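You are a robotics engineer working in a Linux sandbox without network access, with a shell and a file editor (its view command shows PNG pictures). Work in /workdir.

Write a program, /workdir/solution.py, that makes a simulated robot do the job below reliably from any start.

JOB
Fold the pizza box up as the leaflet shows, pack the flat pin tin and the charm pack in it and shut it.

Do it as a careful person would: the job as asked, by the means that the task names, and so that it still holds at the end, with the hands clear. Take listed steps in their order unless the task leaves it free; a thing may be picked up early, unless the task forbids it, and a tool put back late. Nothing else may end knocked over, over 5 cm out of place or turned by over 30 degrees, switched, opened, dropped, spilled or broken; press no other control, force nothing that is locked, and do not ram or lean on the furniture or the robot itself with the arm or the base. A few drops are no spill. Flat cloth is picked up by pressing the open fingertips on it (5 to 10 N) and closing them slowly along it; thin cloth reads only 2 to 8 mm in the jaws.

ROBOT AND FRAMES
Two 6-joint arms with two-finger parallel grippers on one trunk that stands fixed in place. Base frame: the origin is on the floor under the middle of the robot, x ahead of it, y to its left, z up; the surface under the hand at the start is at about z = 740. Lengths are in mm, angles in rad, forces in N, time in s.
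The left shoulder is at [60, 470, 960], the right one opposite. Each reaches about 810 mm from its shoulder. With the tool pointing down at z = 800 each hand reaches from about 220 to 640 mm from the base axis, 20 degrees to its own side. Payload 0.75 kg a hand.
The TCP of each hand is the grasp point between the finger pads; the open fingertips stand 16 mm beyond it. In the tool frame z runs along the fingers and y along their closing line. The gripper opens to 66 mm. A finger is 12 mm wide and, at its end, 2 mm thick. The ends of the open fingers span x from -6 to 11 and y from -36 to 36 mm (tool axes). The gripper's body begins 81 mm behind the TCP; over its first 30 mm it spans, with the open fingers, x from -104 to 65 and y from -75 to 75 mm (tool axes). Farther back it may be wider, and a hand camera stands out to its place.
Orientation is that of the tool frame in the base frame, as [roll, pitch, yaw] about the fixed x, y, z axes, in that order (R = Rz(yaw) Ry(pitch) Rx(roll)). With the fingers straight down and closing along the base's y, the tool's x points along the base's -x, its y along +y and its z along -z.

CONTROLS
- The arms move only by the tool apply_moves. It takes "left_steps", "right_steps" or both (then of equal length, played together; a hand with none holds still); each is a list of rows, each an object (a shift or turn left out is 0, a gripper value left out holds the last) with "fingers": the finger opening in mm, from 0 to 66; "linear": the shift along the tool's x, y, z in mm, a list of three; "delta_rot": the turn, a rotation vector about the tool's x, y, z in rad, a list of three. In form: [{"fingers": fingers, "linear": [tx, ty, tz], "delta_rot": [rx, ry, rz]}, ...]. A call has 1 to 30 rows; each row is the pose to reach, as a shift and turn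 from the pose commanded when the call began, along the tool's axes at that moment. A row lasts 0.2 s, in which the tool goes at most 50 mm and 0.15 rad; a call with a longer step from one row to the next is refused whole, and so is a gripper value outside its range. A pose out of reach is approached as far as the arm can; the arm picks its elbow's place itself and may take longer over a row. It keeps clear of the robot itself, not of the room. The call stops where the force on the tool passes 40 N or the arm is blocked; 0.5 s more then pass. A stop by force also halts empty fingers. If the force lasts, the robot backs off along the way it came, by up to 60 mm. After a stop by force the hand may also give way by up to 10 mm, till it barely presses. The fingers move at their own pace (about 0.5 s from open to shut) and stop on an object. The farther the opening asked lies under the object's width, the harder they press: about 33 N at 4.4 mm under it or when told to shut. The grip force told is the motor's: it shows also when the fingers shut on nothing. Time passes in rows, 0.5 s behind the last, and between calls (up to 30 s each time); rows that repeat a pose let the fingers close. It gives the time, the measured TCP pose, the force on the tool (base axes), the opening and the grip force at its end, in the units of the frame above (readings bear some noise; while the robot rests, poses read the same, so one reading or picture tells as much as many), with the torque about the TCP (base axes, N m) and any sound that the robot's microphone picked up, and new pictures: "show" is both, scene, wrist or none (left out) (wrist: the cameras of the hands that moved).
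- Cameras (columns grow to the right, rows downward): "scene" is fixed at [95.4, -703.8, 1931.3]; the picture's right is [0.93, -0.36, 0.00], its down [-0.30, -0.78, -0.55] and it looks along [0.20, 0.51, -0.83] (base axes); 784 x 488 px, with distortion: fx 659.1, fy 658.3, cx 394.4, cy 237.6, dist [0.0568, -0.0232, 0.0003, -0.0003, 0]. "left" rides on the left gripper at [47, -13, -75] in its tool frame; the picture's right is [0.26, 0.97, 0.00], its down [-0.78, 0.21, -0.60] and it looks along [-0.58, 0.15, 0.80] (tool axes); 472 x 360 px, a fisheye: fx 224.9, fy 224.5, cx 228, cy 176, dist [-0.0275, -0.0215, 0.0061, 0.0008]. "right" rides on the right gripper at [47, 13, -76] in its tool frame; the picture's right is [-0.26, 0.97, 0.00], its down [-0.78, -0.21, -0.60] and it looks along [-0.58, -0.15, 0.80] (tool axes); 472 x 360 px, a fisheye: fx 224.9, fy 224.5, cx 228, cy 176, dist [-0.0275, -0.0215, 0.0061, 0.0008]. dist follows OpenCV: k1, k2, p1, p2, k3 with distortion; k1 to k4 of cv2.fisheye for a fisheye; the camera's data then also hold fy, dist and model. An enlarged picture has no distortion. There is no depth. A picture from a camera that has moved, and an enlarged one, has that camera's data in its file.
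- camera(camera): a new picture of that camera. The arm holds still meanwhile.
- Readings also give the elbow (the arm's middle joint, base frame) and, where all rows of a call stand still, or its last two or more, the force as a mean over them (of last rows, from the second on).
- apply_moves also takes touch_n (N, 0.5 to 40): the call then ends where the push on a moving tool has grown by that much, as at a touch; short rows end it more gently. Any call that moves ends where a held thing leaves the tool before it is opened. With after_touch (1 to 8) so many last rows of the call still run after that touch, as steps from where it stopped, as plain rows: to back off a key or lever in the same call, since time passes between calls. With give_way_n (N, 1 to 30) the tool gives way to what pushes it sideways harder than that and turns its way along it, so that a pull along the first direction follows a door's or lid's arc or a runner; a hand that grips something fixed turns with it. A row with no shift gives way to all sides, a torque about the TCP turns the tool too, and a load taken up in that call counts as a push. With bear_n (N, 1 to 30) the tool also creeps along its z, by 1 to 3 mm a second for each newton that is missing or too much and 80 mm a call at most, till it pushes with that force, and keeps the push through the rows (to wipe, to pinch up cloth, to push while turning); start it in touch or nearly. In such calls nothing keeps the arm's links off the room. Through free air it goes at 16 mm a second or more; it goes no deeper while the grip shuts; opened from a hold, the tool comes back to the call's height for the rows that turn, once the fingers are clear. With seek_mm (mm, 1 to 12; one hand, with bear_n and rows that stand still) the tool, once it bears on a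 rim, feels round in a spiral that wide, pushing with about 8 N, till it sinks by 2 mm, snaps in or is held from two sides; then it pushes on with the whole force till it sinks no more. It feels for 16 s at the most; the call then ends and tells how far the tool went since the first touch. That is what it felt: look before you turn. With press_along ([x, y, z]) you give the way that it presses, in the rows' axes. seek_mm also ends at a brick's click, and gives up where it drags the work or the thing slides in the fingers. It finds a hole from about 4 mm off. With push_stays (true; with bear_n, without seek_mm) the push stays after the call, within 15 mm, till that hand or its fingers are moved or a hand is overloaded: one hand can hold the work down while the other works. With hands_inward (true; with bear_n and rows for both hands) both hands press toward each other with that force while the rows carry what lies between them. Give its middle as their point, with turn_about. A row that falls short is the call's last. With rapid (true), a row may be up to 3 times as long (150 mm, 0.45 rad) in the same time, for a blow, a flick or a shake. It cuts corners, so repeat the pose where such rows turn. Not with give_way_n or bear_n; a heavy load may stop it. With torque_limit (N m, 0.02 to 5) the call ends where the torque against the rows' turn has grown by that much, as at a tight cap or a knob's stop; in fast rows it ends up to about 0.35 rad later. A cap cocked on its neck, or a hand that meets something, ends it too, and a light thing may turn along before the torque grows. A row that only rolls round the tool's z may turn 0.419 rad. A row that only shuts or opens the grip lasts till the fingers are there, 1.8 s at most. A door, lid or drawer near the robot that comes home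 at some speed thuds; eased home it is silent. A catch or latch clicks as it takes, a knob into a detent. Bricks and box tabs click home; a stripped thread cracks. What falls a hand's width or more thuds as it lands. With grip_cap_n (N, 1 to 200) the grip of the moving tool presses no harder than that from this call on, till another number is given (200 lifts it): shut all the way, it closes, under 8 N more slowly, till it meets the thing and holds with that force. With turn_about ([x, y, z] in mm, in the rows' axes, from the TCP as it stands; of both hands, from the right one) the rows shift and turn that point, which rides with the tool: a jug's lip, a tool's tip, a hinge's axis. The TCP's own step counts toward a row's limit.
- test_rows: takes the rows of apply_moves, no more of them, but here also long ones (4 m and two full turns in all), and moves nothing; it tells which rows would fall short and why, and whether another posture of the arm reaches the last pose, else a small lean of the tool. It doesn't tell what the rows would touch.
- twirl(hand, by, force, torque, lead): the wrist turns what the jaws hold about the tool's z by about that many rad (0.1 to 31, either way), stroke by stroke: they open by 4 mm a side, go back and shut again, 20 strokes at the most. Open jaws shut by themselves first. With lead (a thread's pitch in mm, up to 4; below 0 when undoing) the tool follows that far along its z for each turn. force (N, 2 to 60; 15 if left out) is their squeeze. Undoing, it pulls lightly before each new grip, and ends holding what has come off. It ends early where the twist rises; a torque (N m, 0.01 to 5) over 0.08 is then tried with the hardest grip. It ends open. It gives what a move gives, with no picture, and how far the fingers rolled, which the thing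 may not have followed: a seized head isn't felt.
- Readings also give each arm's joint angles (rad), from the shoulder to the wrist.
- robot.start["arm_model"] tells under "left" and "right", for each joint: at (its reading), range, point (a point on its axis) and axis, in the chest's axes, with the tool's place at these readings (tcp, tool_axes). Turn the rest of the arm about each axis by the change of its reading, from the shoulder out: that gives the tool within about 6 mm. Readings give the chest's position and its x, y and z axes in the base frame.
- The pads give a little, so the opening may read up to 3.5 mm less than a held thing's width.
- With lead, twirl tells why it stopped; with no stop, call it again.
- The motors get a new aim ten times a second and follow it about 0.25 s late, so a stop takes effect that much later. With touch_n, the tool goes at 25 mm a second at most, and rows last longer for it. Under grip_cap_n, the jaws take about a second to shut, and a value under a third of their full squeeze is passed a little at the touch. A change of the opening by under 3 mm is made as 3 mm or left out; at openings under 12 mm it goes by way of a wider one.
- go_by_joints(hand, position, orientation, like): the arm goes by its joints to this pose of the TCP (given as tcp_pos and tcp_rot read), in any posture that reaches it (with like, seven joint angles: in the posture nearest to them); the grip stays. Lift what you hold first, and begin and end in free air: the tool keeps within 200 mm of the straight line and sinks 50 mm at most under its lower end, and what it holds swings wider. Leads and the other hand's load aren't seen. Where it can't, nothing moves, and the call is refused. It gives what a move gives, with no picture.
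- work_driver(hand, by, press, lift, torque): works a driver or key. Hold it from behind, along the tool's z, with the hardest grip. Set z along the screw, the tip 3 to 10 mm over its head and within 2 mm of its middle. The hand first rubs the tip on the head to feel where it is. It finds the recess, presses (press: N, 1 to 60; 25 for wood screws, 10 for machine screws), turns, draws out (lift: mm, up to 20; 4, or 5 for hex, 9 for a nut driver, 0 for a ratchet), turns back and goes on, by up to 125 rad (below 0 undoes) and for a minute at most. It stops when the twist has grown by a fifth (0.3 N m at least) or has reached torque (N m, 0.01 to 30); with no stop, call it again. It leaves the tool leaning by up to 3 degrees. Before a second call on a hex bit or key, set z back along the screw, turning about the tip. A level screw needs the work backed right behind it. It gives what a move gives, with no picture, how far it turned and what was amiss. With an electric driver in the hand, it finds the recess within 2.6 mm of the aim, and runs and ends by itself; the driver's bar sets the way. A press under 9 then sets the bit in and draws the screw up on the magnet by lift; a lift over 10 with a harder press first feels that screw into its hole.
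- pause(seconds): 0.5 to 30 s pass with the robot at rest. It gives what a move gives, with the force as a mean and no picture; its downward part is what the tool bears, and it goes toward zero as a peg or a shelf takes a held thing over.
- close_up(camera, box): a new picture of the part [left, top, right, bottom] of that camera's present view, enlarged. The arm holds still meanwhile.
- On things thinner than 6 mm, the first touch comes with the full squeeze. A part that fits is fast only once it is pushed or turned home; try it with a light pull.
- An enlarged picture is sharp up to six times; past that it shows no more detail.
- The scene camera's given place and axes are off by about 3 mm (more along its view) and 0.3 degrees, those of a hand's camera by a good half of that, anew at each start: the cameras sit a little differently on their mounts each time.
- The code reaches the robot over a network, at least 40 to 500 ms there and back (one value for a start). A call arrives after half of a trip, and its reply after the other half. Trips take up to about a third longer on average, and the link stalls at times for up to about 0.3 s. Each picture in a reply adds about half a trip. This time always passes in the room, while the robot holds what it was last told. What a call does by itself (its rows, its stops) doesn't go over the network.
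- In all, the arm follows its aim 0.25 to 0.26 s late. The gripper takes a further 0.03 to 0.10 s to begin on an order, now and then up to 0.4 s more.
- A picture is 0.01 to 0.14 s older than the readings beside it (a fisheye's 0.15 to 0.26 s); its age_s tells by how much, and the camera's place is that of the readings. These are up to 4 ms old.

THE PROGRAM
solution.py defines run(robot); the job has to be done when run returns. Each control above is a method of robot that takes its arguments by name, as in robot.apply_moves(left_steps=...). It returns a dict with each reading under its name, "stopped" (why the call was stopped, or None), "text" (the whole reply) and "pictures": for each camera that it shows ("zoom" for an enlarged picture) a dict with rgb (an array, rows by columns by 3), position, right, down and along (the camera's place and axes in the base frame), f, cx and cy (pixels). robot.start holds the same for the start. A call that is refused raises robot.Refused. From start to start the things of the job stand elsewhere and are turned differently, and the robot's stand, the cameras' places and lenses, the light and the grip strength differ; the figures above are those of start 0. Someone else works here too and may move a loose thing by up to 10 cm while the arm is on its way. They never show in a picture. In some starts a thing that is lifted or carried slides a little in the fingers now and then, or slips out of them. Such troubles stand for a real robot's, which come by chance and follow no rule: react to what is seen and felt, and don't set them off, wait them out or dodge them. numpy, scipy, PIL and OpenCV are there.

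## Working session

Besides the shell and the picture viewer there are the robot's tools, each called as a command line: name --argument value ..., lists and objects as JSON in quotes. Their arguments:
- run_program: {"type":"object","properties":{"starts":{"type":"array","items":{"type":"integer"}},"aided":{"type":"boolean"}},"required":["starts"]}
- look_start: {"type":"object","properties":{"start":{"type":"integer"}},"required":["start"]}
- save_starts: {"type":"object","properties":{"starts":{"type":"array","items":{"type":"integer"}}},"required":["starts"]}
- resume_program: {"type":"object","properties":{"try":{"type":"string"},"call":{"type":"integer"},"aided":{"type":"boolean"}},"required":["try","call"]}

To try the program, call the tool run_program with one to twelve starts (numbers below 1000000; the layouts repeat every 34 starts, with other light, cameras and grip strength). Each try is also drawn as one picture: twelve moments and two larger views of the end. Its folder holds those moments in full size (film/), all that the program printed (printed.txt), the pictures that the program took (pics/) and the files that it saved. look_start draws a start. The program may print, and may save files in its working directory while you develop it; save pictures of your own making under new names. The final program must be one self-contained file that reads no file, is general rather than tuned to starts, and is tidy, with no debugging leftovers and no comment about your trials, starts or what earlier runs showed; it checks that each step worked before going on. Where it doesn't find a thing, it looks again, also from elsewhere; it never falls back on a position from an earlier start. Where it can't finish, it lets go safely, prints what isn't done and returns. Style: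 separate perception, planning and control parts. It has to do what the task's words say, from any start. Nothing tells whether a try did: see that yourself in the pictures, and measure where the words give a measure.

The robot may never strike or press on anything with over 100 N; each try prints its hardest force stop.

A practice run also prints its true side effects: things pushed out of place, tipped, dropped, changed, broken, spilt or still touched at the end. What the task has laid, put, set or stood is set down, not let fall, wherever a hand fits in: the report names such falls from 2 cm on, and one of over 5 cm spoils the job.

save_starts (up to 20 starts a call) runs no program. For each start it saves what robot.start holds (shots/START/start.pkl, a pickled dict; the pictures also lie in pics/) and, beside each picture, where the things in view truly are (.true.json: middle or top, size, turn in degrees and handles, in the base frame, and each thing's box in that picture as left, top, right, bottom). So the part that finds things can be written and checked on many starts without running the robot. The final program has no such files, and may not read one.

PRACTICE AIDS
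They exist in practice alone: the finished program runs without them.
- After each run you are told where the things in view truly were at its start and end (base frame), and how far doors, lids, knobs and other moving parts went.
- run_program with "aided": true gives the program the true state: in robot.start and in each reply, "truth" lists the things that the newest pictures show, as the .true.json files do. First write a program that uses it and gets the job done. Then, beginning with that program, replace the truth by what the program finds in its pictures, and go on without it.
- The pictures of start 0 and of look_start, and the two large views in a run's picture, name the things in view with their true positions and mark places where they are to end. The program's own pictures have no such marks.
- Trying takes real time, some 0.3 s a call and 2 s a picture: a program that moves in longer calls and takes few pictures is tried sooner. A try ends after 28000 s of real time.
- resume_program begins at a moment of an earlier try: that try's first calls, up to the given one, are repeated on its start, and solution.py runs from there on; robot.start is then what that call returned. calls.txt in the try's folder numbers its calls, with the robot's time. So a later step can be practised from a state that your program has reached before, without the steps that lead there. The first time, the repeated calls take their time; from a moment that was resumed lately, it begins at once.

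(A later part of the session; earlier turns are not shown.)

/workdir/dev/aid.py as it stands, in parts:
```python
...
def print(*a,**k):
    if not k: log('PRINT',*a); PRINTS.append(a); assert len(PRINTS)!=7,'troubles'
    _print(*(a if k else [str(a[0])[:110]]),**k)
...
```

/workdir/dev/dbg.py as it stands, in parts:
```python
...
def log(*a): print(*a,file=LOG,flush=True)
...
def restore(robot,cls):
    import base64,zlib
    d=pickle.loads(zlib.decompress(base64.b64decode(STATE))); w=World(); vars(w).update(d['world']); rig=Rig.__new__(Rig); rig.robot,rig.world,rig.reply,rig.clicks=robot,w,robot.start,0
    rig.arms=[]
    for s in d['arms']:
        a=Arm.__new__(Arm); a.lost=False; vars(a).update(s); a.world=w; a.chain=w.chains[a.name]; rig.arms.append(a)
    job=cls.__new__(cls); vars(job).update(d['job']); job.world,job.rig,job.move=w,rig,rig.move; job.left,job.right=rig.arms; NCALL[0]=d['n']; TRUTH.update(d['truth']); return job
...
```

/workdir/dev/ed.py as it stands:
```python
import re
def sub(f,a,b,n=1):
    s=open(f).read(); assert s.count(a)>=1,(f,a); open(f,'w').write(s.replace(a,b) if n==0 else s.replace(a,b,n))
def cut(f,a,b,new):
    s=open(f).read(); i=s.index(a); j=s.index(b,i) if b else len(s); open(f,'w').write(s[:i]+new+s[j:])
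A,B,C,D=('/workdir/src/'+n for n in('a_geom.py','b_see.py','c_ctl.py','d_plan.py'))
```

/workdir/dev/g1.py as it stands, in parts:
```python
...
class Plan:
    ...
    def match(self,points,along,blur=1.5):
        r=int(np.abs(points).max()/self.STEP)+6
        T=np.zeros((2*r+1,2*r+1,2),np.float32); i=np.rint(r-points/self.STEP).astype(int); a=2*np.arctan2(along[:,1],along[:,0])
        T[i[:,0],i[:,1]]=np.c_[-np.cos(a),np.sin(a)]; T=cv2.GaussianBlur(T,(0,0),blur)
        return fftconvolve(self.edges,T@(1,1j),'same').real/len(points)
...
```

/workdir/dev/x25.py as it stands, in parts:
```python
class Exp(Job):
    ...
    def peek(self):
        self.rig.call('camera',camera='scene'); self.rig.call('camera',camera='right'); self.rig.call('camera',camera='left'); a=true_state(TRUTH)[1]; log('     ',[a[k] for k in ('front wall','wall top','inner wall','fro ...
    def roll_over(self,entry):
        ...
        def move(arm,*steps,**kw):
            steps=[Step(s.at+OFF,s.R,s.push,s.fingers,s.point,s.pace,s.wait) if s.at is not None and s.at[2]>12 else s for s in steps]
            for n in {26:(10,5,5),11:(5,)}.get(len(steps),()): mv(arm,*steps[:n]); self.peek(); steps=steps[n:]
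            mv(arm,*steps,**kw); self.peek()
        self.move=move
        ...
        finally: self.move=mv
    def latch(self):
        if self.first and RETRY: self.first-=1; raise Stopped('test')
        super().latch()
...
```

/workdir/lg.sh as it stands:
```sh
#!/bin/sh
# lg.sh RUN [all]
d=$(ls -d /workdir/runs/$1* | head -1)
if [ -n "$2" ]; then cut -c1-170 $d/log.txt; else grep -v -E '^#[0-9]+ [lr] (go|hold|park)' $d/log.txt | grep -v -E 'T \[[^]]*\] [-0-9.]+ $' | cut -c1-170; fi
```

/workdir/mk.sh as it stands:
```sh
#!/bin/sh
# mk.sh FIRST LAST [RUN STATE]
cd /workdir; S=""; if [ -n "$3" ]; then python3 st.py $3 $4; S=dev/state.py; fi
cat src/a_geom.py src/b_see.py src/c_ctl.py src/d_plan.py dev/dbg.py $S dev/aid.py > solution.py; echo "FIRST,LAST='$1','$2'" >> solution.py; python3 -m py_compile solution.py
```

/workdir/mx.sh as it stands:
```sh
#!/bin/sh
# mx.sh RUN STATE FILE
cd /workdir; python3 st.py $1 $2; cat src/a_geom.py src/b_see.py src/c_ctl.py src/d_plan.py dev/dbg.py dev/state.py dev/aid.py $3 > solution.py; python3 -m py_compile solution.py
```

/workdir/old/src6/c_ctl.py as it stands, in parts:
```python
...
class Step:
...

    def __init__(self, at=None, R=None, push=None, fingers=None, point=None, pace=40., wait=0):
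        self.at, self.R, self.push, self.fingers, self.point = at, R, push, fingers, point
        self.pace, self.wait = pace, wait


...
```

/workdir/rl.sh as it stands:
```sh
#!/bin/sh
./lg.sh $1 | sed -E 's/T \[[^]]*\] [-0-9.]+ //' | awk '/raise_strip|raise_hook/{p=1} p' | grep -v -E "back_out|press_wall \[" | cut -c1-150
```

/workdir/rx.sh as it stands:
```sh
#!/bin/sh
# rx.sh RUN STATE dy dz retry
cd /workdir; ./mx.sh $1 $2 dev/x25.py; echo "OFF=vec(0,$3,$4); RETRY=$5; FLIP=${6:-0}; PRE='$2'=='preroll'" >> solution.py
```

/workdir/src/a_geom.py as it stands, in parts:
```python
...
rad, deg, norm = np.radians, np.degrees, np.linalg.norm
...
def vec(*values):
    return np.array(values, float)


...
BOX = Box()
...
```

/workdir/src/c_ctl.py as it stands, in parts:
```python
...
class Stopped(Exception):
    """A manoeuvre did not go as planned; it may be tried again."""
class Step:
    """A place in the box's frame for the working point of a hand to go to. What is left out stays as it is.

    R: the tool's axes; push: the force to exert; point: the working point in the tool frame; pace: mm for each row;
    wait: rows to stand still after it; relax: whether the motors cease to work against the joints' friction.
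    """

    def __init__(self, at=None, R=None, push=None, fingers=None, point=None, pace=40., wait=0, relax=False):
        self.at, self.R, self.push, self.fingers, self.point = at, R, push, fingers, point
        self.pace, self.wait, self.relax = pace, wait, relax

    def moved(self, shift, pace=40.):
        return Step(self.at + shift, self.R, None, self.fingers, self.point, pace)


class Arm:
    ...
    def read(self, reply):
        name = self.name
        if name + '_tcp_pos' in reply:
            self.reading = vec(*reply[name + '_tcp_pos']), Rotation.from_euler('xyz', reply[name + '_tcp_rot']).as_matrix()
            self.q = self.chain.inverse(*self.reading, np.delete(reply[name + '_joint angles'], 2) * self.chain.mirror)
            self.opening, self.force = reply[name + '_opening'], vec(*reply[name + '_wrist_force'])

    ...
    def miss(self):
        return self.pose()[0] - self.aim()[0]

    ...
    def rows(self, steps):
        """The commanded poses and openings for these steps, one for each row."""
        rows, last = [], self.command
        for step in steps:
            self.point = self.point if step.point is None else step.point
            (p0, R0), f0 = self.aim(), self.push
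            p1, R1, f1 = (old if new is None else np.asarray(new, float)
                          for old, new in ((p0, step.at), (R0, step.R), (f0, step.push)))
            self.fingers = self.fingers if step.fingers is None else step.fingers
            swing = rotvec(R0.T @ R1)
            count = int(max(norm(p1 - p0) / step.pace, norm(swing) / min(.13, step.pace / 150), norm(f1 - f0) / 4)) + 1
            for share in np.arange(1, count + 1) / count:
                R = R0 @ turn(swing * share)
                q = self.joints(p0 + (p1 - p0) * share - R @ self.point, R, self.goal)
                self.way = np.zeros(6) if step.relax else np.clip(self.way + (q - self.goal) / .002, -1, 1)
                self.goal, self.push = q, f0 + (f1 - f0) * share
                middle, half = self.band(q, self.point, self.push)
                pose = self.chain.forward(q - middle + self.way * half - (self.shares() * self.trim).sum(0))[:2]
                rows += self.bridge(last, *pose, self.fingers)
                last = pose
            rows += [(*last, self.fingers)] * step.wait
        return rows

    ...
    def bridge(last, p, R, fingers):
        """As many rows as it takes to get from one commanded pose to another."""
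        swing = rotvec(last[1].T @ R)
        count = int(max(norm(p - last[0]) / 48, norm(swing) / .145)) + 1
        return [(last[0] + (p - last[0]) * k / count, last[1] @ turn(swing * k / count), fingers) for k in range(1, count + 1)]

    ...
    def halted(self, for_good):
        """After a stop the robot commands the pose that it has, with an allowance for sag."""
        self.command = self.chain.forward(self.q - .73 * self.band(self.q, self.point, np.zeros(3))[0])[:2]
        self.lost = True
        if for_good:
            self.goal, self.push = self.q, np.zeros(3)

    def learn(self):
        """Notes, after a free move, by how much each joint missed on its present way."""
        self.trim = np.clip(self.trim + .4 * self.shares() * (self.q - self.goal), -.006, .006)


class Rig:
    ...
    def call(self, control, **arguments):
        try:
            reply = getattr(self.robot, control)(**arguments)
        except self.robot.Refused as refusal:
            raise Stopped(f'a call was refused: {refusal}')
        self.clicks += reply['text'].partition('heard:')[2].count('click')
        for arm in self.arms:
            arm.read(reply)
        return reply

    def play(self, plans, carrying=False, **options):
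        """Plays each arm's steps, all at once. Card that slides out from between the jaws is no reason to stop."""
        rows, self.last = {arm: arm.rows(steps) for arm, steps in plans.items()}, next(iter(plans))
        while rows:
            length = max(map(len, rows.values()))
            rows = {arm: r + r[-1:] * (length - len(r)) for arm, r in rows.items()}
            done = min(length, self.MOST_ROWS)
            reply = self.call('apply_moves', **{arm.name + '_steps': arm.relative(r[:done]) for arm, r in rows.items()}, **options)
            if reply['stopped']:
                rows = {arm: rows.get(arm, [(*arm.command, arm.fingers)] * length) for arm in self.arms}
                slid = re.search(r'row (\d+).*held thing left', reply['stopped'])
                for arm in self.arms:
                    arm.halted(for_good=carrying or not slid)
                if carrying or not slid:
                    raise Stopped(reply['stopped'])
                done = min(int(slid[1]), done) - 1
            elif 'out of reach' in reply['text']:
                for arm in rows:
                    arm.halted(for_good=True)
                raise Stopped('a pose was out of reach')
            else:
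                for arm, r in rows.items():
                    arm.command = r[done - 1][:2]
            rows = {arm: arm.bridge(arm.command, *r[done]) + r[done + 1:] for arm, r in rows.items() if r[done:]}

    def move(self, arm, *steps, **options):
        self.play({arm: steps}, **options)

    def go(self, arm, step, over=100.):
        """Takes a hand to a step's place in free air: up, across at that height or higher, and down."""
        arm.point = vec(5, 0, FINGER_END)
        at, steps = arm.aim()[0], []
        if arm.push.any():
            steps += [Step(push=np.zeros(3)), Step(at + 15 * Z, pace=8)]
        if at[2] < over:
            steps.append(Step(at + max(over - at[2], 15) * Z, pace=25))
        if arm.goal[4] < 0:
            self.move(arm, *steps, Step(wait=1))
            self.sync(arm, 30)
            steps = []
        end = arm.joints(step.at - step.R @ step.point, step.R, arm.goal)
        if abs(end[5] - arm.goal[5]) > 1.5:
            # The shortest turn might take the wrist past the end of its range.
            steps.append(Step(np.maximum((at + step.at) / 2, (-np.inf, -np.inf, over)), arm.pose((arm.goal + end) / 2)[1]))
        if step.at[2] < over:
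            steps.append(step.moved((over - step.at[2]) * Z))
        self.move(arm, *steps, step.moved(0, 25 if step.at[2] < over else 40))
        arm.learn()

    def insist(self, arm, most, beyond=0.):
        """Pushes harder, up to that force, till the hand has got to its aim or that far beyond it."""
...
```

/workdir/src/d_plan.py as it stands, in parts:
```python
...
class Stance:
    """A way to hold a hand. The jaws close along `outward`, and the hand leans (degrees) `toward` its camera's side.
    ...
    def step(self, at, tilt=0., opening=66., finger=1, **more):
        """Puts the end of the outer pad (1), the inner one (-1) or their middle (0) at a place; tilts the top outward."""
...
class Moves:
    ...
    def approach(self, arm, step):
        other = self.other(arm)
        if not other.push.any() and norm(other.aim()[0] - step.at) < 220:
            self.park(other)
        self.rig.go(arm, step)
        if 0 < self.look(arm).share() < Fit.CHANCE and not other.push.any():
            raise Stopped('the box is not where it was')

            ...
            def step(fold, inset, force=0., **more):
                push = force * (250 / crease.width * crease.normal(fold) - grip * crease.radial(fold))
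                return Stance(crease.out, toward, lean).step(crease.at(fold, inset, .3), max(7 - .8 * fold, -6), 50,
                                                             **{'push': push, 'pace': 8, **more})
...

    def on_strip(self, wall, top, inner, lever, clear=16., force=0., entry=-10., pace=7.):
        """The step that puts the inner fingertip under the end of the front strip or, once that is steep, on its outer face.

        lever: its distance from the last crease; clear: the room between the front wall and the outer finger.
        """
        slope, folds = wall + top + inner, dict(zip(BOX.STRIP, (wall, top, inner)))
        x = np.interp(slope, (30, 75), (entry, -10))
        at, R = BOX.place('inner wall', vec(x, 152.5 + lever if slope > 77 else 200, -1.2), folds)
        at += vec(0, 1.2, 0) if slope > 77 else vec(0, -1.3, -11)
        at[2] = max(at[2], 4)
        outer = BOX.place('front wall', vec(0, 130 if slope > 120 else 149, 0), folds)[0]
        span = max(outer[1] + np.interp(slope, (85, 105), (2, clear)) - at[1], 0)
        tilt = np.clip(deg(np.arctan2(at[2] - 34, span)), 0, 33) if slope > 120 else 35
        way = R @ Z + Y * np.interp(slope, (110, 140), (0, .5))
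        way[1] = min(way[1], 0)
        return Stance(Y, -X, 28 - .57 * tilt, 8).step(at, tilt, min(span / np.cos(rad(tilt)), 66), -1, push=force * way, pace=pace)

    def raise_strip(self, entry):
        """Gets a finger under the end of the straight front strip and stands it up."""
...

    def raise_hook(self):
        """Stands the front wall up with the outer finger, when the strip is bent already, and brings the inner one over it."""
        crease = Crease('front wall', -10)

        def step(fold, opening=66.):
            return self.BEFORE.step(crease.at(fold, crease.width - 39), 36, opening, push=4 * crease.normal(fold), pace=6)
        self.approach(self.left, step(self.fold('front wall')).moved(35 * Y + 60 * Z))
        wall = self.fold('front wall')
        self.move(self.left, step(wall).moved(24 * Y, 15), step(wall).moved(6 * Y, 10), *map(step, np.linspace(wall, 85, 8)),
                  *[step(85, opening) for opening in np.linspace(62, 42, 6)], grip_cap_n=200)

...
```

resume_program --try "117_start20" --call 283 --aided true

```text
start 20: the program ran to its end; ended at 754 s after 80 calls; force stops 0; side effects: none; picture: runs/121_start20/film.png
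truly, at the start (base frame, mm): pizza box middle [440.0, -140.0, 741.0], turned 180.0 degrees; flat pin tin middle [329.0, 186.0, 756.0], turned -75.0 degrees; pizza box inside top [440.0, -142.0, 743.0], turned 180.0 degrees; charm pack middle [417.0, 217.0, 756.0], turned -66.0 degrees; pizza box right side middle [324.0, -140.0, 741.0], turned to 0.0 degrees (shut 90.0, open 0.0); pizza box back wall middle [440.0, -262.0, 741.0], turned to -0.0 degrees (shut 90.0, open 0.0); pizza box front wall middle [440.0, -19.0, 741.0], turned to -0.0 degrees (shut 90.0, open 0.0); pizza box right back ear middle [324.0, -261.0, 741.0], turned to 0.0 degrees (shut 90.0, open 0.0); pizza box right front ear middle [324.0, -18.0, 741.0], turned to -0.0 degrees (shut 90.0, open 0.0); notions board middle [373.0, 201.0, 744.0], turned -71.0 degrees; pizza box wall top middle [440.0, 9.0, 741.0], turned to -0.0 degrees (shut 90.0, open 0.0); pizza box left side middle [556.0, -140.0, 741.0], turned to 0.0 degrees (shut 90.0, open 0.0); pizza box inner wall middle [440.0, 36.0, 741.0], turned to 0.0 degrees (shut 90.0, open 0.0); pizza box left back ear middle [556.0, -261.0, 741.0], turned to 0.0 degrees (shut 90.0, open 0.0); pizza box left front ear middle [556.0, -18.0, 741.0], turned to -0.0 degrees (shut 90.0, open 0.0); pizza box lid middle [440.0, -378.0, 741.0], turned to 0.0 degrees (shut 90.0, open 0.0)
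truly, at the end (base frame, mm): pizza box middle [410.0, -33.0, 741.0], turned -180.0 degrees; flat pin tin middle [329.0, 186.0, 756.0], turned -75.0 degrees; pizza box inside top [410.0, -35.0, 743.0], turned -180.0 degrees; charm pack middle [417.0, 217.0, 756.0], turned -66.0 degrees; notions board middle [373.0, 201.0, 744.0], turned -71.0 degrees; pizza box lid middle [411.0, -271.0, 742.0], turned to -1.4 degrees (shut 90.0, open 0.0); pizza box lid flap middle [412.0, -382.0, 742.0], turned to 0.2 degrees (shut 90.0, open 0.0); pizza box right lid wing middle [305.0, -275.0, 742.0], turned to 1.3 degrees (shut 90.0, open 0.0); pizza box wall top middle [409.0, 60.0, 790.0], turned to 94.8 degrees (shut 90.0, open 0.0); pizza box front wall middle [409.0, 63.0, 766.0], turned to 89.5 degrees (shut 90.0, open 0.0); pizza box left lid wing middle [517.0, -273.0, 742.0], turned to 1.2 degrees (shut 90.0, open 0.0); pizza box inner wall middle [409.0, 56.0, 766.0], turned to 84.4 degrees (shut 90.0, open 0.0); pizza box back wall middle [410.0, -155.0, 742.0], turned to 1.1 degrees (shut 90.0, open 0.0); pizza box right back ear middle [346.0, -127.0, 766.0], turned to 90.0 degrees (shut 90.0, open 0.0); pizza box left back ear middle [474.0, -127.0, 765.0], turned to 87.5 degrees (shut 90.0, open 0.0); pizza box right side middle [318.0, -34.0, 766.0], turned to 89.8 degrees (shut 90.0, open 0.0)
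truly, parts that move: pizza box right side turns from 90 (shut) to 0 (open) degrees: 0 at the start, 0 to 91.3 on the way, 89.8 at the end; pizza box back wall turns from 90 (shut) to 0 (open) degrees: -0 at the start, -0 to 1.4 on the way, 1.1 at the end; pizza box front wall turns from 90 (shut) to 0 (open) degrees: -0 at the start, -0 to 89.5 on the way, 89.5 at the end; pizza box right back ear turns from 90 (shut) to 0 (open) degrees: 0 at the start, 0 to 90 on the way, 90 at the end; pizza box right front ear turns from 90 (shut) to 0 (open) degrees: -0 at the start, -0 to -0 on the way, -0 at the end; pizza box wall top turns from 90 (shut) to 0 (open) degrees: -0 at the start, -0 to 94.8 on the way, 94.8 at the end; pizza box left side turns from 90 (shut) to 0 (open) degrees: 0 at the start, 0 to 91.5 on the way, 91.5 at the end; pizza box inner wall turns from 90 (shut) to 0 (open) degrees: 0 at the start, 0 to 84.4 on the way, 84.4 at the end
```

```bash
cd /workdir && grep -E "^R|!#|Stopped|l go|l hold" runs/121*/log.txt | cut -c1-150
```

```text
#284 l go [-20. 270. 150.] err [-0.6 -1.  -0.2] F [ 14. -10.  -0.] o 65.9
#294 l go [-0. 15. 78.] err [-2.   2.9 -1.1] F [-2.  5.  4.] o 50.0
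#297 l hold [-0. 15.  3.] err [-1.9  0.4  0.3] F [-11.  15.  29.] o 49.6
R 26 0 [-11.2  15.   29.4] [-10.7  15.4  30.1] [-1.9  0.4  0.3] [-1.   1.   0.6 -1.  -1.   1. ]
R 26 0 [-11.   15.4  29.8] [-9.4 15.1 29.3] [-1.8  0.4  0.3] [-1.   1.   0.6 -1.  -1.   1. ]
R 26 0 [-13.7  18.   21.7] [-13.9  17.5  21.4] [-1.8  0.4  0.4] [0. 0. 0. 0. 0. 0.]
#307 l go [-20. 270. 150.] err [ -2.    4.8 -20.1] F [11. -8. -3.] o 65.9
#311 l go [-0. 15. 78.] err [-4.8  2.7 -6.3] F [-9. 12.  2.] o 50.0
#314 l hold [-0. 15.  3.] err [-1.5 -1.5  0.3] F [-2.  1. 24.] o 49.8
R 26 0 [-1.8  0.6 23.5] [-1.1  0.8 24.4] [-1.5 -1.4  0.3] [-0.3  1.   0.6 -1.  -1.   1. ]
R 26 0 [-1.2 -0.6 23.2] [-1.4  1.3 23.9] [-1.5 -1.4  0.3] [-0.3  1.   0.6 -1.  -1.   1. ]
R 26 0 [-5.6  5.8 19.6] [-6.6  5.2 18. ] [-1.5 -1.4  0.3] [0. 0. 0. 0. 0. 0.]
#324 l go [-20. 270. 150.] err [  0.9   5.4 -15.3] F [11. -8. -3.] o 65.7
#328 l go [-0. 15. 78.] err [-3.9  3.5 -5.4] F [-2.  3.  4.] o 49.8
#331 l hold [-0. 15.  3.] err [2.1 0.6 0.3] F [-2.  2. 28.] o 48.9
R 26 3 [-1.6  1.3 26.9] [-1.1  2.  27.3] [2.1 0.6 0.3] [ 0.8  1.   0.6 -1.  -1.   1. ]
R 26 3 [-1.4  1.4 27.3] [-0.3  1.5 27.1] [2.1 0.6 0.2] [ 0.8  1.   0.6 -1.  -1.   1. ]
R 26 3 [ 0.2  0.  20.3] [ 1.   0.2 21.6] [2.1 0.5 0.3] [0. 0. 0. 0. 0. 0.]
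#342 l go [-20. 270. 150.] err [  0.6   2.6 -14.3] F [11. -8. -3.] o 65.9
#346 l go [-0. 15. 78.] err [-4.5  4.9 -7.4] F [-5.  7.  3.] o 50.0
#349 l hold [-0. 15.  3.] err [0.6 0.4 0. ] F [-1.  1. 22.] o 49.6
R 22 0 [-0.8  0.7 22. ] [-1.7  0.6 22. ] [0.6 0.3 0. ] [ 0.   1.   0.7 -1.  -1.   1. ]
R 22 0 [-0.9  0.4 21.6] [-0.6 -0.6 21.8] [0.6 0.3 0. ] [ 0.   1.   0.7 -1.  -1.   1. ]
R 22 0 [-1.2  0.4 15.7] [-0.6 -0.4 16.3] [0.6 0.4 0.1] [0. 0. 0. 0. 0. 0.]
#359 l go [-20. 270. 150.] err [ -1.8   3.9 -12.7] F [11. -8. -3.] o 65.5
```

```bash
cd /workdir && python3 - <<'E'
exec(open('dev/ed.py').read())
sub(C,''' pace: mm for each row;
    wait: rows to stand still after it; relax: whether the motors cease to work against the joints' friction.
''',''' pace: mm for each row;
    wait: rows to stand still after it.
''')
sub(C,", wait=0, relax=False):",", wait=0):")
sub(C,"self.pace, self.wait, self.relax = pace, wait, relax","self.pace, self.wait = pace, wait")
sub(C,"np.zeros(6) if step.relax else ","")
sub(C,'''        self.trim = np.clip(self.trim + .4''','''        if not self.lost:
            self.trim = np.clip(self.trim + .4''')
sub(C,'''            rows = {arm: arm.bridge(arm.command, *r[done]) + r[done + 1:] for arm, r in rows.items() if r[done:]}
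''','''            rows = {arm: arm.bridge(arm.command, *r[done]) + r[done + 1:] for arm, r in rows.items() if r[done:]}
        if any(arm.push[2] < -21 and arm.force[2] < 8 for arm in self.arms):
            self.halt('a hand has ceased to press')

    def halt(self, why):
        for arm in self.arms:
            arm.halted(for_good=True)
        raise Stopped(why)
''')
sub(C,'''                for arm in self.arms:
                    arm.halted(for_good=carrying or not slid)
                if carrying or not slid:
                    raise Stopped(reply['stopped'])
''','''                if carrying or not slid:
                    self.halt(reply['stopped'])
                for arm in self.arms:
                    arm.halted(for_good=False)
''')
sub(C,'''else 40))
        arm.learn()''','''else 40))
        if norm(arm.miss()) > 14 and not arm.lost:
            self.halt('a hand did not get to its place')
        arm.learn()''')
sub('dev/dbg.py',"a.lost=False;","a.lost=False; a.force=-s['push'];")
E
python3 - <<'E'
import re,glob,numpy as np
v=[]
for f in glob.glob('/workdir/runs/1[01][79]*/log.txt')+glob.glob('/workdir/runs/09[45]*/log.txt'):
    for l in open(f):
        m=re.match(r'#\d+ [lr] go .* err \[([^]]*)\]',l)
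        if m: v.append((round(float(np.linalg.norm([float(x) for x in m[1].split()])),1),f[14:25],l[:5]))
print(len(v),sorted(v)[::-1][:22])
E
./rx.sh 117_start20 fold_ears 0 0 0
```

```text
1494 [(53.2, '117_start20', '#319 '), (48.6, '117_start20', '#344 '), (34.9, '117_start20', '#309 '), (31.6, '117_start20', '#334 '), (11.1, '117_start20', '#363 '), (10.1, '117_start20', '#129 '), (9.7, '095_start4/', '#128 '), (9.5, '109_start12', '#290 '), (9.4, '095_start28', '#152 '), (9.2, '117_start17', '#169 '), (9.0, '117_start19', '#252 '), (8.9, '109_start12', '#110 '), (8.8, '117_start20', '#318 '), (8.7, '117_start20', '#340 '), (8.7, '117_start19', '#100 '), (8.7, '095_start10', '#211 '), (8.5, '095_start10', '#122 '), (8.2, '117_start15', '#101 '), (8.1, '094_start6/', '#347 '), (8.0, '117_start19', '#126 '), (7.9, '117_start19', '#309 '), (7.9, '095_start10', '#263 ')]
117_start20 call 159
```

```bash
cd /workdir && sed -i 's/if norm(arm.miss()) > 14 and not arm.lost/if norm(arm.miss()) > 18 and not arm.lost/' src/c_ctl.py && ./rx.sh 117_start20 fold_ears 0 0 0
```

```text
117_start20 call 159
```

resume_program --try "117_start20" --call 159 --aided true

```text
start 20: the program ran to its end; ended at 487 s after 79 calls; force stops 0; side effects: none; picture: runs/122_start20/film.png
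truly, at the start (base frame, mm): pizza box middle [440.0, -140.0, 741.0], turned 180.0 degrees; flat pin tin middle [329.0, 186.0, 756.0], turned -75.0 degrees; pizza box inside top [440.0, -142.0, 743.0], turned 180.0 degrees; charm pack middle [417.0, 217.0, 756.0], turned -66.0 degrees; pizza box right side middle [324.0, -140.0, 741.0], turned to 0.0 degrees (shut 90.0, open 0.0); pizza box back wall middle [440.0, -262.0, 741.0], turned to -0.0 degrees (shut 90.0, open 0.0); pizza box front wall middle [440.0, -19.0, 741.0], turned to -0.0 degrees (shut 90.0, open 0.0); pizza box right back ear middle [324.0, -261.0, 741.0], turned to 0.0 degrees (shut 90.0, open 0.0); pizza box right front ear middle [324.0, -18.0, 741.0], turned to -0.0 degrees (shut 90.0, open 0.0); notions board middle [373.0, 201.0, 744.0], turned -71.0 degrees; pizza box wall top middle [440.0, 9.0, 741.0], turned to -0.0 degrees (shut 90.0, open 0.0); pizza box left side middle [556.0, -140.0, 741.0], turned to 0.0 degrees (shut 90.0, open 0.0); pizza box inner wall middle [440.0, 36.0, 741.0], turned to 0.0 degrees (shut 90.0, open 0.0); pizza box left back ear middle [556.0, -261.0, 741.0], turned to 0.0 degrees (shut 90.0, open 0.0); pizza box left front ear middle [556.0, -18.0, 741.0], turned to -0.0 degrees (shut 90.0, open 0.0); pizza box lid middle [440.0, -378.0, 741.0], turned to 0.0 degrees (shut 90.0, open 0.0)
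truly, at the end (base frame, mm): pizza box middle [399.0, -105.0, 741.0], turned -180.0 degrees; flat pin tin middle [329.0, 186.0, 756.0], turned -75.0 degrees; pizza box inside top [399.0, -107.0, 743.0], turned -180.0 degrees; charm pack middle [417.0, 217.0, 756.0], turned -66.0 degrees; pizza box wall top middle [399.0, -12.0, 790.0], turned to 94.8 degrees (shut 90.0, open 0.0); pizza box front wall middle [399.0, -8.0, 766.0], turned to 89.5 degrees (shut 90.0, open 0.0); pizza box inner wall middle [399.0, -15.0, 766.0], turned to 84.3 degrees (shut 90.0, open 0.0); pizza box left side middle [490.0, -105.0, 766.0], turned to 91.0 degrees (shut 90.0, open 0.0); pizza box right side middle [308.0, -105.0, 766.0], turned to 91.1 degrees (shut 90.0, open 0.0); pizza box lid middle [399.0, -342.0, 742.0], turned to -1.4 degrees (shut 90.0, open 0.0); pizza box lid flap middle [399.0, -454.0, 742.0], turned to 0.3 degrees (shut 90.0, open 0.0); pizza box right lid wing middle [293.0, -346.0, 742.0], turned to 1.3 degrees (shut 90.0, open 0.0); pizza box left lid wing middle [505.0, -346.0, 742.0], turned to 1.3 degrees (shut 90.0, open 0.0); pizza box left back ear middle [462.0, -199.0, 765.0], turned to 87.7 degrees (shut 90.0, open 0.0); pizza box right back ear middle [335.0, -198.0, 765.0], turned to 90.2 degrees (shut 90.0, open 0.0); pizza box back wall middle [399.0, -226.0, 742.0], turned to 1.1 degrees (shut 90.0, open 0.0)
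truly, parts that move: pizza box right side turns from 90 (shut) to 0 (open) degrees: 0 at the start, 0 to 151.6 on the way, 91.1 at the end; pizza box back wall turns from 90 (shut) to 0 (open) degrees: -0 at the start, -0 to 15.3 on the way, 1.1 at the end; pizza box front wall turns from 90 (shut) to 0 (open) degrees: -0 at the start, -0 to 89.9 on the way, 89.5 at the end; pizza box right back ear turns from 90 (shut) to 0 (open) degrees: 0 at the start, -37.5 to 164.2 on the way, 90.2 at the end; pizza box right front ear turns from 90 (shut) to 0 (open) degrees: -0 at the start, -37.1 to 163.9 on the way, 89.6 at the end; pizza box wall top turns from 90 (shut) to 0 (open) degrees: -0 at the start, -0 to 97.9 on the way, 94.8 at the end; pizza box left side turns from 90 (shut) to 0 (open) degrees: 0 at the start, 0 to 153.4 on the way, 91 at the end; pizza box inner wall turns from 90 (shut) to 0 (open) degrees: 0 at the start, 0 to 108.9 on the way, 84.3 at the end
```

```bash
cd /workdir && ./rl.sh 122 | head -50; grep "state preroll" runs/122*/log.txt
```

```text
  #195 S8 raise_strip l n257 q0.65 E [-0.2  0.2  0.3] 
#197 l raise_strip [-10.  92.  93.] err [ 2.3  0.9 -0.3] F [-10.  13.   2.] o 23.3
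      [89.1, 7.0, 6.2, 89.5, 89.6, 85.4, 91.0]
#201 l follow [-10.  72.  58.] err [ 0.1 -0.2  2.9] F [-4.  6. 10.] o 44.3
      [88.5, 66.7, 11.7, 92.8, 89.6, 85.9, 91.0]
#205 l follow [-10.  87.  72.] err [ 0.7  0.8 -1.5] F [  8. -11.  -6.] o 23.5
      [82.6, 49.0, 3.5, 88.7, 89.3, 86.3, 91.0]
#209 l follow [-10.  82.  60.] err [1.4 1.7 3.7] F [-8. 12. 13.] o 23.9
      [83.2, 63.3, 4.9, 88.8, 89.3, 86.3, 91.0]
#213 l follow [-10.  79.  50.] err [ 1.6  2.2 -0.1] F [-7. 12. 17.] o 27.9
      [82.3, 93.5, 12.1, 92.7, 90.4, 90.4, 91.0]
#217 l follow [-10.  69.  35.] err [ 2.6 -0.8 10. ] F [-8. 18. 14.] o 44.3
      [86.4, 93.5, 20.3, 94.5, 89.5, 91.6, 91.0]
#221 l follow [-10.  72.  19.] err [-0.7 -3.3  4. ] F [ 1. -4.  8.] o 42.2
      [88.4, 97.9, 47.6, 89.6, 89.6, 91.3, 91.0]
#226 l latch [-10.  98.  17.] err [-1.1 -0.2 -1. ] F [  9. -21.  -4.] o 8.4
#228 l latch [-10. 131.  77.] err [ 0.8 -1.   1.2] F [-1.  2. -8.] o 65.9
  #231 S9 latch l n409 q0.65 h0.96 E [ 2.9  1.  -0.5] side-=91(-1) front wall=90(-1) wall top=79(-1) inner wall=100(+1)
  #234 S10 press_wall l n294 q0.72 E [ 0.   1.9 -0.4] 
  !#235  | heard: click, click
  #238 S11 press_wall l n340 q0.77 h1.00 E [-0.8  1.5  0.2] wall top=95(-5) inner wall=84(+6)
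== state fold_front at call 238 clock 485.3
== state preroll at call 192 clock 400.0
```

```bash
cd /workdir && python3 - <<'E'
exec(open('dev/ed.py').read())
sub(D,"def on_strip(self, wall, top, inner, lever, clear=16., force=0., entry=-10., pace=7.):","def on_strip(self, wall, top, inner, lever, clear=16., force=0., most_tilt=33., entry=-10., pace=7.):")
sub(D,"span)), 0, 33) if slope","span)), 0, most_tilt) if slope")
sub(D,"Stance(Y, -X, 28 - .57 * tilt, 8).step(at, tilt, min","Stance(Y, -X, max(28 - .57 * tilt, 3), 8).step(at, tilt, min")
cut(D,"    def raise_hook(self):","    def latch(self):",'''    def raise_hook(self, *key):
        """Stands the front wall up when the strip is bent already, with one fingertip under the bend and one over it."""
        step = self.on_strip(*key)
        self.approach(self.left, step.moved(vec(0, 90, 50)))
        self.move(self.left, step.moved(vec(0, 85, 4), 15), step.moved(50 * Y, 10), step, grip_cap_n=200)

    def roll_over(self, entry):
        """Stands the front wall up and rolls the rest of the strip over the ears.

        The wall has to stay just short of upright till its top lies on the ears, or the inner wall comes down on them.
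        After that the outer finger keeps clear, as a strip that is pinched half way down jams.
        """
        def follow(*keys):
            self.move(self.left, *[self.on_strip(*key) for a, b in zip(keys, keys[1:]) for key in np.linspace(a, b, 6)[1:]], Step(wait=2))
            if norm(self.left.miss()) > 15:
                raise Stopped('the strip did not roll over')
        wall, top, inner = map(self.fold, BOX.STRIP)
        landing, level = (87, 70, inner + 10, 18, 6, 12, 33), (87, 95, inner + 10, 15, 3, 17, 33)
        if wall + top + inner < 80:
            self.raise_strip(entry)
            follow((90, top + 6, inner + 6, 36, 16, 4, 33), (90, top / 2 + 40, inner + 10, 20, 14, 9, 33), landing, level)
        else:
            forked = 87, 42, 8, 20, 0, 4, 60
            self.raise_hook(*forked)
            follow(forked, landing, level)
        if self.left.miss()[2] > 4:
            raise Stopped('the top of the front wall did not come down on the ears')
        follow(level, (90, 95, inner / 2 + 35, 26, 16, 13, 33), (90, 92, 62, 36, 16, 9, 33))

''')
sub('dev/x25.py',"            for n in {26:(10,5,5),11:(5,)}.get(len(steps),()): mv(arm,*steps[:n]); self.peek(); steps=steps[n:]\n","            if self.first and RETRY>1 and len(steps)==16: self.first=0; mv(arm,*steps[:RETRY]); raise Stopped('test')\n")
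E
./mk.sh calibrate finish && python3 dev/dry.py; ./rx.sh 122 preroll 0 0 9
```

```text
{'rows': 2540.0, ('sweep', 'right'): 0.73, ('stand_back', 'left'): 0.72, ('sweep', 'left'): 0.73}
{('take_wall', 'right'): 0.21, ('tip_base', 'right'): 0.16, ('turn_ear', 'right'): 0.12, ('raise_hook', 'left'): 0.17, ('follow', 'left'): 0.2, ('lower_lid', 'left'): 0.2}
122_start20 call 192
```

resume_program --try "122_start20" --call 192 --aided true

```text
start 20: the program ran to its end; ended at 512 s after 50 calls; force stops 0; side effects: none; picture: runs/123_start20/film.png
truly, at the start (base frame, mm): pizza box middle [440.0, -140.0, 741.0], turned 180.0 degrees; flat pin tin middle [329.0, 186.0, 756.0], turned -75.0 degrees; pizza box inside top [440.0, -142.0, 743.0], turned 180.0 degrees; charm pack middle [417.0, 217.0, 756.0], turned -66.0 degrees; pizza box right side middle [324.0, -140.0, 741.0], turned to 0.0 degrees (shut 90.0, open 0.0); pizza box back wall middle [440.0, -262.0, 741.0], turned to -0.0 degrees (shut 90.0, open 0.0); pizza box front wall middle [440.0, -19.0, 741.0], turned to -0.0 degrees (shut 90.0, open 0.0); pizza box right back ear middle [324.0, -261.0, 741.0], turned to 0.0 degrees (shut 90.0, open 0.0); pizza box right front ear middle [324.0, -18.0, 741.0], turned to -0.0 degrees (shut 90.0, open 0.0); notions board middle [373.0, 201.0, 744.0], turned -71.0 degrees; pizza box wall top middle [440.0, 9.0, 741.0], turned to -0.0 degrees (shut 90.0, open 0.0); pizza box left side middle [556.0, -140.0, 741.0], turned to 0.0 degrees (shut 90.0, open 0.0); pizza box inner wall middle [440.0, 36.0, 741.0], turned to 0.0 degrees (shut 90.0, open 0.0); pizza box left back ear middle [556.0, -261.0, 741.0], turned to 0.0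 degrees (shut 90.0, open 0.0); pizza box left front ear middle [556.0, -18.0, 741.0], turned to -0.0 degrees (shut 90.0, open 0.0); pizza box lid middle [440.0, -378.0, 741.0], turned to 0.0 degrees (shut 90.0, open 0.0)
truly, at the end (base frame, mm): pizza box middle [403.0, -106.0, 742.0], turned -180.0 degrees; flat pin tin middle [329.0, 186.0, 756.0], turned -75.0 degrees; pizza box inside top [403.0, -108.0, 743.0], turned -180.0 degrees; charm pack middle [417.0, 217.0, 756.0], turned -66.0 degrees; pizza box wall top middle [402.0, -12.0, 790.0], turned to 94.8 degrees (shut 90.0, open 0.0); pizza box front wall middle [402.0, -9.0, 766.0], turned to 89.5 degrees (shut 90.0, open 0.0); pizza box inner wall middle [402.0, -16.0, 766.0], turned to 84.3 degrees (shut 90.0, open 0.0); pizza box right front ear middle [340.0, -13.0, 766.0], turned to 89.6 degrees (shut 90.0, open 0.0); pizza box left side middle [494.0, -106.0, 766.0], turned to 91.1 degrees (shut 90.0, open 0.0); pizza box right side middle [311.0, -106.0, 766.0], turned to 90.0 degrees (shut 90.0, open 0.0); pizza box lid middle [403.0, -343.0, 742.0], turned to -1.4 degrees (shut 90.0, open 0.0); pizza box lid flap middle [403.0, -455.0, 742.0], turned to 0.3 degrees (shut 90.0, open 0.0); pizza box right lid wing middle [297.0, -347.0, 742.0], turned to 1.3 degrees (shut 90.0, open 0.0); pizza box left lid wing middle [509.0, -346.0, 742.0], turned to 1.3 degrees (shut 90.0, open 0.0); pizza box left back ear middle [466.0, -200.0, 765.0], turned to 87.6 degrees (shut 90.0, open 0.0); pizza box back wall middle [403.0, -227.0, 742.0], turned to 1.1 degrees (shut 90.0, open 0.0)
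truly, parts that move: pizza box right side turns from 90 (shut) to 0 (open) degrees: 0 at the start, 0 to 90.3 on the way, 90 at the end; pizza box back wall turns from 90 (shut) to 0 (open) degrees: -0 at the start, -0 to 1.2 on the way, 1.1 at the end; pizza box front wall turns from 90 (shut) to 0 (open) degrees: -0 at the start, -0 to 90.7 on the way, 89.5 at the end; pizza box right back ear turns from 90 (shut) to 0 (open) degrees: 0 at the start, 0 to 90.6 on the way, 90.2 at the end; pizza box right front ear turns from 90 (shut) to 0 (open) degrees: -0 at the start, -0 to 93.9 on the way, 89.6 at the end; pizza box wall top turns from 90 (shut) to 0 (open) degrees: -0 at the start, -0 to 98.3 on the way, 94.8 at the end; pizza box left side turns from 90 (shut) to 0 (open) degrees: 0 at the start, 0 to 92 on the way, 91.1 at the end; pizza box inner wall turns from 90 (shut) to 0 (open) degrees: 0 at the start, 0 to 109.1 on the way, 84.3 at the end
Trying again to fold the front wall and latch it: test
```

```bash
cd /workdir && ./rl.sh 123 | head -50
```

```text
  #195 S0 raise_strip l n244 q0.66 E [-0.   0.3  0.3] side-=85(+1) side+=92(+0) front ear-=86(-1) front ear+=88(-1) back ear-=91(+0) back ear+=88(+0)
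#197 l raise_strip [-10.  92.  93.] err [1.1 1.6 0.4] F [-9. 13.  4.] o 23.1
      [88.5, 7.0, 6.2, 89.4, 89.6, 85.4, 91.0]
#201 l follow [-10.  77.  62.] err [ 0.7 -0.8  2.9] F [-6.  7. 11.] o 37.4
PRINT Trying again to fold the front wall and latch it: test
  #207 S1 take_stock l n361 q0.77 h0.88 ALT E [ 1.   3.5 -0.2] front wall=51(-6) wall top=27(+12)
  #209 S2 take_stock r n546 q0.75 h0.67 E [ 1.6  4.1 -0.2] front wall=51(-6) wall top=27(+12)
  #212 S3 hold r n189 q0.74 E [ 0.2  2.2 -0.2] front wall=51(-6) wall top=27(+12)
  #216 S4 raise_hook l n278 q0.64 E [-0.8  1.  -0.4] front wall=51(-5) wall top=27(+11)
#217 l raise_hook [-10.  83.  71.] err [-0.   3.  -3.9] F [-9. 13.  7.] o 32.8
      [90.5, 34.8, 2.4, 91.7, 90.1, 85.3, 91.1]
#221 l follow [-10.  78.  49.] err [ 0.8  2.1 -3.1] F [-4.  8. 12.] o 30.7
      [87.6, 98.3, 14.8, 90.2, 89.5, 90.3, 91.1]
#225 l follow [-10.  72.  19.] err [-3.2 -3.6  3.1] F [-2. -1.  9.] o 42.2
      [88.4, 97.7, 48.8, 89.5, 89.6, 90.3, 91.1]
#230 l latch [-10.  98.  17.] err [-0.7 -0.9  0.2] F [  8. -21.  -4.] o 8.4
  !#231  | heard: click, click
#232 l latch [-10. 131.  77.] err [ 1.  -1.   1.6] F [ 2. -2. -7.] o 65.9
  #235 S5 latch l n396 q0.71 h1.00 E [ 2.2  2.1 -0.3] side-=90(-0) front ear-=90(-2) front wall=90(-1) wall top=80(-1) inner wall=100(+2)
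  #238 S6 press_wall l n295 q0.71 E [ 0.1  2.6 -0.3] 
  #242 S7 press_wall l n326 q0.73 h1.00 E [-0.3  1.8  0.1] wall top=95(-5) inner wall=84(+6)
== state fold_front at call 242 clock 510.1
```

```bash
cd /workdir && ./rx.sh 122 preroll -4 0 1
```

```text
122_start20 call 192
```

resume_program --try "122_start20" --call 192 --aided true

```text
start 20: the program ran to its end; ended at 524 s after 57 calls; force stops 0; side effects: none; picture: runs/124_start20/film.png
truly, at the start (base frame, mm): pizza box middle [440.0, -140.0, 741.0], turned 180.0 degrees; flat pin tin middle [329.0, 186.0, 756.0], turned -75.0 degrees; pizza box inside top [440.0, -142.0, 743.0], turned 180.0 degrees; charm pack middle [417.0, 217.0, 756.0], turned -66.0 degrees; pizza box right side middle [324.0, -140.0, 741.0], turned to 0.0 degrees (shut 90.0, open 0.0); pizza box back wall middle [440.0, -262.0, 741.0], turned to -0.0 degrees (shut 90.0, open 0.0); pizza box front wall middle [440.0, -19.0, 741.0], turned to -0.0 degrees (shut 90.0, open 0.0); pizza box right back ear middle [324.0, -261.0, 741.0], turned to 0.0 degrees (shut 90.0, open 0.0); pizza box right front ear middle [324.0, -18.0, 741.0], turned to -0.0 degrees (shut 90.0, open 0.0); notions board middle [373.0, 201.0, 744.0], turned -71.0 degrees; pizza box wall top middle [440.0, 9.0, 741.0], turned to -0.0 degrees (shut 90.0, open 0.0); pizza box left side middle [556.0, -140.0, 741.0], turned to 0.0 degrees (shut 90.0, open 0.0); pizza box inner wall middle [440.0, 36.0, 741.0], turned to 0.0 degrees (shut 90.0, open 0.0); pizza box left back ear middle [556.0, -261.0, 741.0], turned to 0.0 degrees (shut 90.0, open 0.0); pizza box left front ear middle [556.0, -18.0, 741.0], turned to -0.0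 degrees (shut 90.0, open 0.0); pizza box lid middle [440.0, -378.0, 741.0], turned to 0.0 degrees (shut 90.0, open 0.0)
truly, at the end (base frame, mm): pizza box middle [402.0, -102.0, 741.0], turned 180.0 degrees; flat pin tin middle [329.0, 186.0, 756.0], turned -75.0 degrees; pizza box inside top [402.0, -104.0, 743.0], turned 180.0 degrees; charm pack middle [417.0, 217.0, 756.0], turned -66.0 degrees; pizza box wall top middle [402.0, -9.0, 790.0], turned to 94.5 degrees (shut 90.0, open 0.0); pizza box front wall middle [402.0, -6.0, 766.0], turned to 89.5 degrees (shut 90.0, open 0.0); pizza box inner wall middle [402.0, -13.0, 766.0], turned to 84.6 degrees (shut 90.0, open 0.0); pizza box left side middle [493.0, -103.0, 766.0], turned to 90.9 degrees (shut 90.0, open 0.0); pizza box right side middle [310.0, -102.0, 766.0], turned to 90.5 degrees (shut 90.0, open 0.0); pizza box lid middle [401.0, -340.0, 742.0], turned to -1.4 degrees (shut 90.0, open 0.0); pizza box lid flap middle [401.0, -451.0, 742.0], turned to 0.3 degrees (shut 90.0, open 0.0); pizza box right lid wing middle [295.0, -343.0, 742.0], turned to 1.3 degrees (shut 90.0, open 0.0); pizza box left lid wing middle [507.0, -343.0, 742.0], turned to 1.3 degrees (shut 90.0, open 0.0); pizza box left back ear middle [465.0, -197.0, 766.0], turned to 87.5 degrees (shut 90.0, open 0.0); pizza box back wall middle [401.0, -224.0, 742.0], turned to 1.1 degrees (shut 90.0, open 0.0); pizza box right back ear middle [338.0, -195.0, 766.0], turned to 89.9 degrees (shut 90.0, open 0.0)
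truly, parts that move: pizza box right side turns from 90 (shut) to 0 (open) degrees: 0 at the start, 0 to 90.5 on the way, 90.5 at the end; pizza box back wall turns from 90 (shut) to 0 (open) degrees: -0 at the start, -0 to 1.2 on the way, 1.1 at the end; pizza box front wall turns from 90 (shut) to 0 (open) degrees: -0 at the start, -0 to 90.5 on the way, 89.5 at the end; pizza box right back ear turns from 90 (shut) to 0 (open) degrees: 0 at the start, 0 to 90.6 on the way, 89.9 at the end; pizza box right front ear turns from 90 (shut) to 0 (open) degrees: -0 at the start, -0 to 90.1 on the way, 89.6 at the end; pizza box wall top turns from 90 (shut) to 0 (open) degrees: -0 at the start, -0 to 97.7 on the way, 94.5 at the end; pizza box left side turns from 90 (shut) to 0 (open) degrees: 0 at the start, 0 to 91.8 on the way, 90.9 at the end; pizza box inner wall turns from 90 (shut) to 0 (open) degrees: 0 at the start, 0 to 108.5 on the way, 84.6 at the end
Trying again to fold the front wall and latch it: test
```

```bash
cd /workdir && ./rl.sh 124 | grep -v "^  #" | head -50;  ./rx.sh 122 preroll 4 0 1
```

```text
#197 l raise_strip [-10.  88.  93.] err [1.1 1.2 0.1] F [-10.  14.   4.] o 23.1
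      [90.5, 7.5, 6.5, 90.1, 90.0, 85.4, 91.1]
#201 l follow [-10.  74.  50.] err [-0.6  1.9 -1.7] F [-6. 10. 16.] o 30.9
      [84.1, 93.1, 14.7, 89.3, 89.4, 89.9, 91.1]
#205 l follow [-10.  68.  19.] err [-0.9 -4.   5.2] F [ 1. -4.  8.] o 42.2
      [88.4, 97.7, 41.9, 89.5, 89.5, 90.2, 91.1]
PRINT Trying again to fold the front wall and latch it: test
#224 l raise_hook [-10.  79.  71.] err [ 0.1  4.2 -5.9] F [-9. 13.  6.] o 33.4
      [88.5, 56.8, 20.6, 89.5, 89.6, 87.8, 90.9]
#228 l follow [-10.  78.  40.] err [-1.7  0.8  1. ] F [-5. 12.  8.] o 23.1
      [86.8, 87.8, 45.3, 89.4, 89.5, 89.7, 90.9]
#232 l follow [-10.  68.  19.] err [-2.1 -1.9  2. ] F [-8. 15.  8.] o 42.2
      [88.3, 97.2, 46.1, 89.5, 89.5, 90.0, 90.9]
#237 l latch [-10.  98.  17.] err [-0.6 -0.1 -1.3] F [ 10. -20.  -4.] o 8.6
  !#238  | heard: click, click
#239 l latch [-10. 131.  77.] err [2.2 0.5 1.8] F [ 0. -1. -7.] o 65.9
== state fold_front at call 249 clock 522.5
122_start20 call 192
```

resume_program --try "122_start20" --call 192 --aided true

```text
start 20: the program ran to its end; ended at 666 s after 139 calls; force stops 0; side effects: none; picture: runs/125_start20/film.png
truly, at the start (base frame, mm): pizza box middle [440.0, -140.0, 741.0], turned 180.0 degrees; flat pin tin middle [329.0, 186.0, 756.0], turned -75.0 degrees; pizza box inside top [440.0, -142.0, 743.0], turned 180.0 degrees; charm pack middle [417.0, 217.0, 756.0], turned -66.0 degrees; pizza box right side middle [324.0, -140.0, 741.0], turned to 0.0 degrees (shut 90.0, open 0.0); pizza box back wall middle [440.0, -262.0, 741.0], turned to -0.0 degrees (shut 90.0, open 0.0); pizza box front wall middle [440.0, -19.0, 741.0], turned to -0.0 degrees (shut 90.0, open 0.0); pizza box right back ear middle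 [324.0, -261.0, 741.0], turned to 0.0 degrees (shut 90.0, open 0.0); pizza box right front ear middle [324.0, -18.0, 741.0], turned to -0.0 degrees (shut 90.0, open 0.0); notions board middle [373.0, 201.0, 744.0], turned -71.0 degrees; pizza box wall top middle [440.0, 9.0, 741.0], turned to -0.0 degrees (shut 90.0, open 0.0); pizza box left side middle [556.0, -140.0, 741.0], turned to 0.0 degrees (shut 90.0, open 0.0); pizza box inner wall middle [440.0, 36.0, 741.0], turned to 0.0 degrees (shut 90.0, open 0.0); pizza box left back ear middle [556.0, -261.0, 741.0], turned to 0.0 degrees (shut 90.0, open 0.0); pizza box left front ear middle [556.0, -18.0, 741.0], turned to -0.0 degrees (shut 90.0, open 0.0); pizza box lid middle [440.0, -378.0, 741.0], turned to 0.0 degrees (shut 90.0, open 0.0)
truly, at the end (base frame, mm): pizza box middle [410.0, -101.0, 741.0], turned 180.0 degrees; flat pin tin middle [329.0, 186.0, 756.0], turned -75.0 degrees; pizza box inside top [410.0, -102.0, 743.0], turned 180.0 degrees; charm pack middle [417.0, 217.0, 756.0], turned -66.0 degrees; notions board middle [373.0, 201.0, 744.0], turned -71.0 degrees; pizza box lid middle [409.0, -338.0, 742.0], turned to -1.5 degrees (shut 90.0, open 0.0); pizza box lid flap middle [408.0, -449.0, 742.0], turned to 0.3 degrees (shut 90.0, open 0.0); pizza box wall top middle [410.0, 26.0, 783.0], turned to 56.8 degrees (shut 90.0, open 0.0); pizza box right lid wing middle [302.0, -341.0, 742.0], turned to 1.3 degrees (shut 90.0, open 0.0); pizza box inner wall middle [410.0, 9.0, 804.0], turned to 24.8 degrees (shut 90.0, open 0.0); pizza box left lid wing middle [515.0, -342.0, 742.0], turned to 1.3 degrees (shut 90.0, open 0.0); pizza box front wall middle [410.0, 12.0, 761.0], turned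 to 50.5 degrees (shut 90.0, open 0.0); pizza box back wall middle [409.0, -222.0, 742.0], turned to 1.2 degrees (shut 90.0, open 0.0); pizza box right front ear middle [346.0, -6.0, 769.0], turned to 87.4 degrees (shut 90.0, open 0.0); pizza box right back ear middle [343.0, -193.0, 768.0], turned to 90.5 degrees (shut 90.0, open 0.0); pizza box left front ear middle [472.0, -7.0, 765.0], turned to 88.7 degrees (shut 90.0, open 0.0)
truly, parts that move: pizza box right side turns from 90 (shut) to 0 (open) degrees: 0 at the start, 0 to 91.7 on the way, 85.4 at the end; pizza box back wall turns from 90 (shut) to 0 (open) degrees: -0 at the start, -0 to 1.2 on the way, 1.2 at the end; pizza box front wall turns from 90 (shut) to 0 (open) degrees: -0 at the start, -0 to 89.4 on the way, 50.5 at the end; pizza box right back ear turns from 90 (shut) to 0 (open) degrees: 0 at the start, 0 to 90.6 on the way, 90.5 at the end; pizza box right front ear turns from 90 (shut) to 0 (open) degrees: -0 at the start, -0 to 93.2 on the way, 87.4 at the end; pizza box wall top turns from 90 (shut) to 0 (open) degrees: -0 at the start, -0 to 98 on the way, 56.8 at the end; pizza box left side turns from 90 (shut) to 0 (open) degrees: 0 at the start, 0 to 91.8 on the way, 91.1 at the end; pizza box inner wall turns from 90 (shut) to 0 (open) degrees: 0 at the start, 0 to 48.5 on the way, 24.8 at the end
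Trying again to fold the front wall and latch it: the strip did not roll over
Trying again to fold the front wall and latch it: the strip did not roll over
Trying again to fold the front wall and latch it: the strip did not roll over
Trying again to fold the front wall and latch it: the strip did not roll over
Trying again to fold the front wall and latch it: the strip did not roll over
Trying again to fold the front wall and latch it: the strip did not roll over
```

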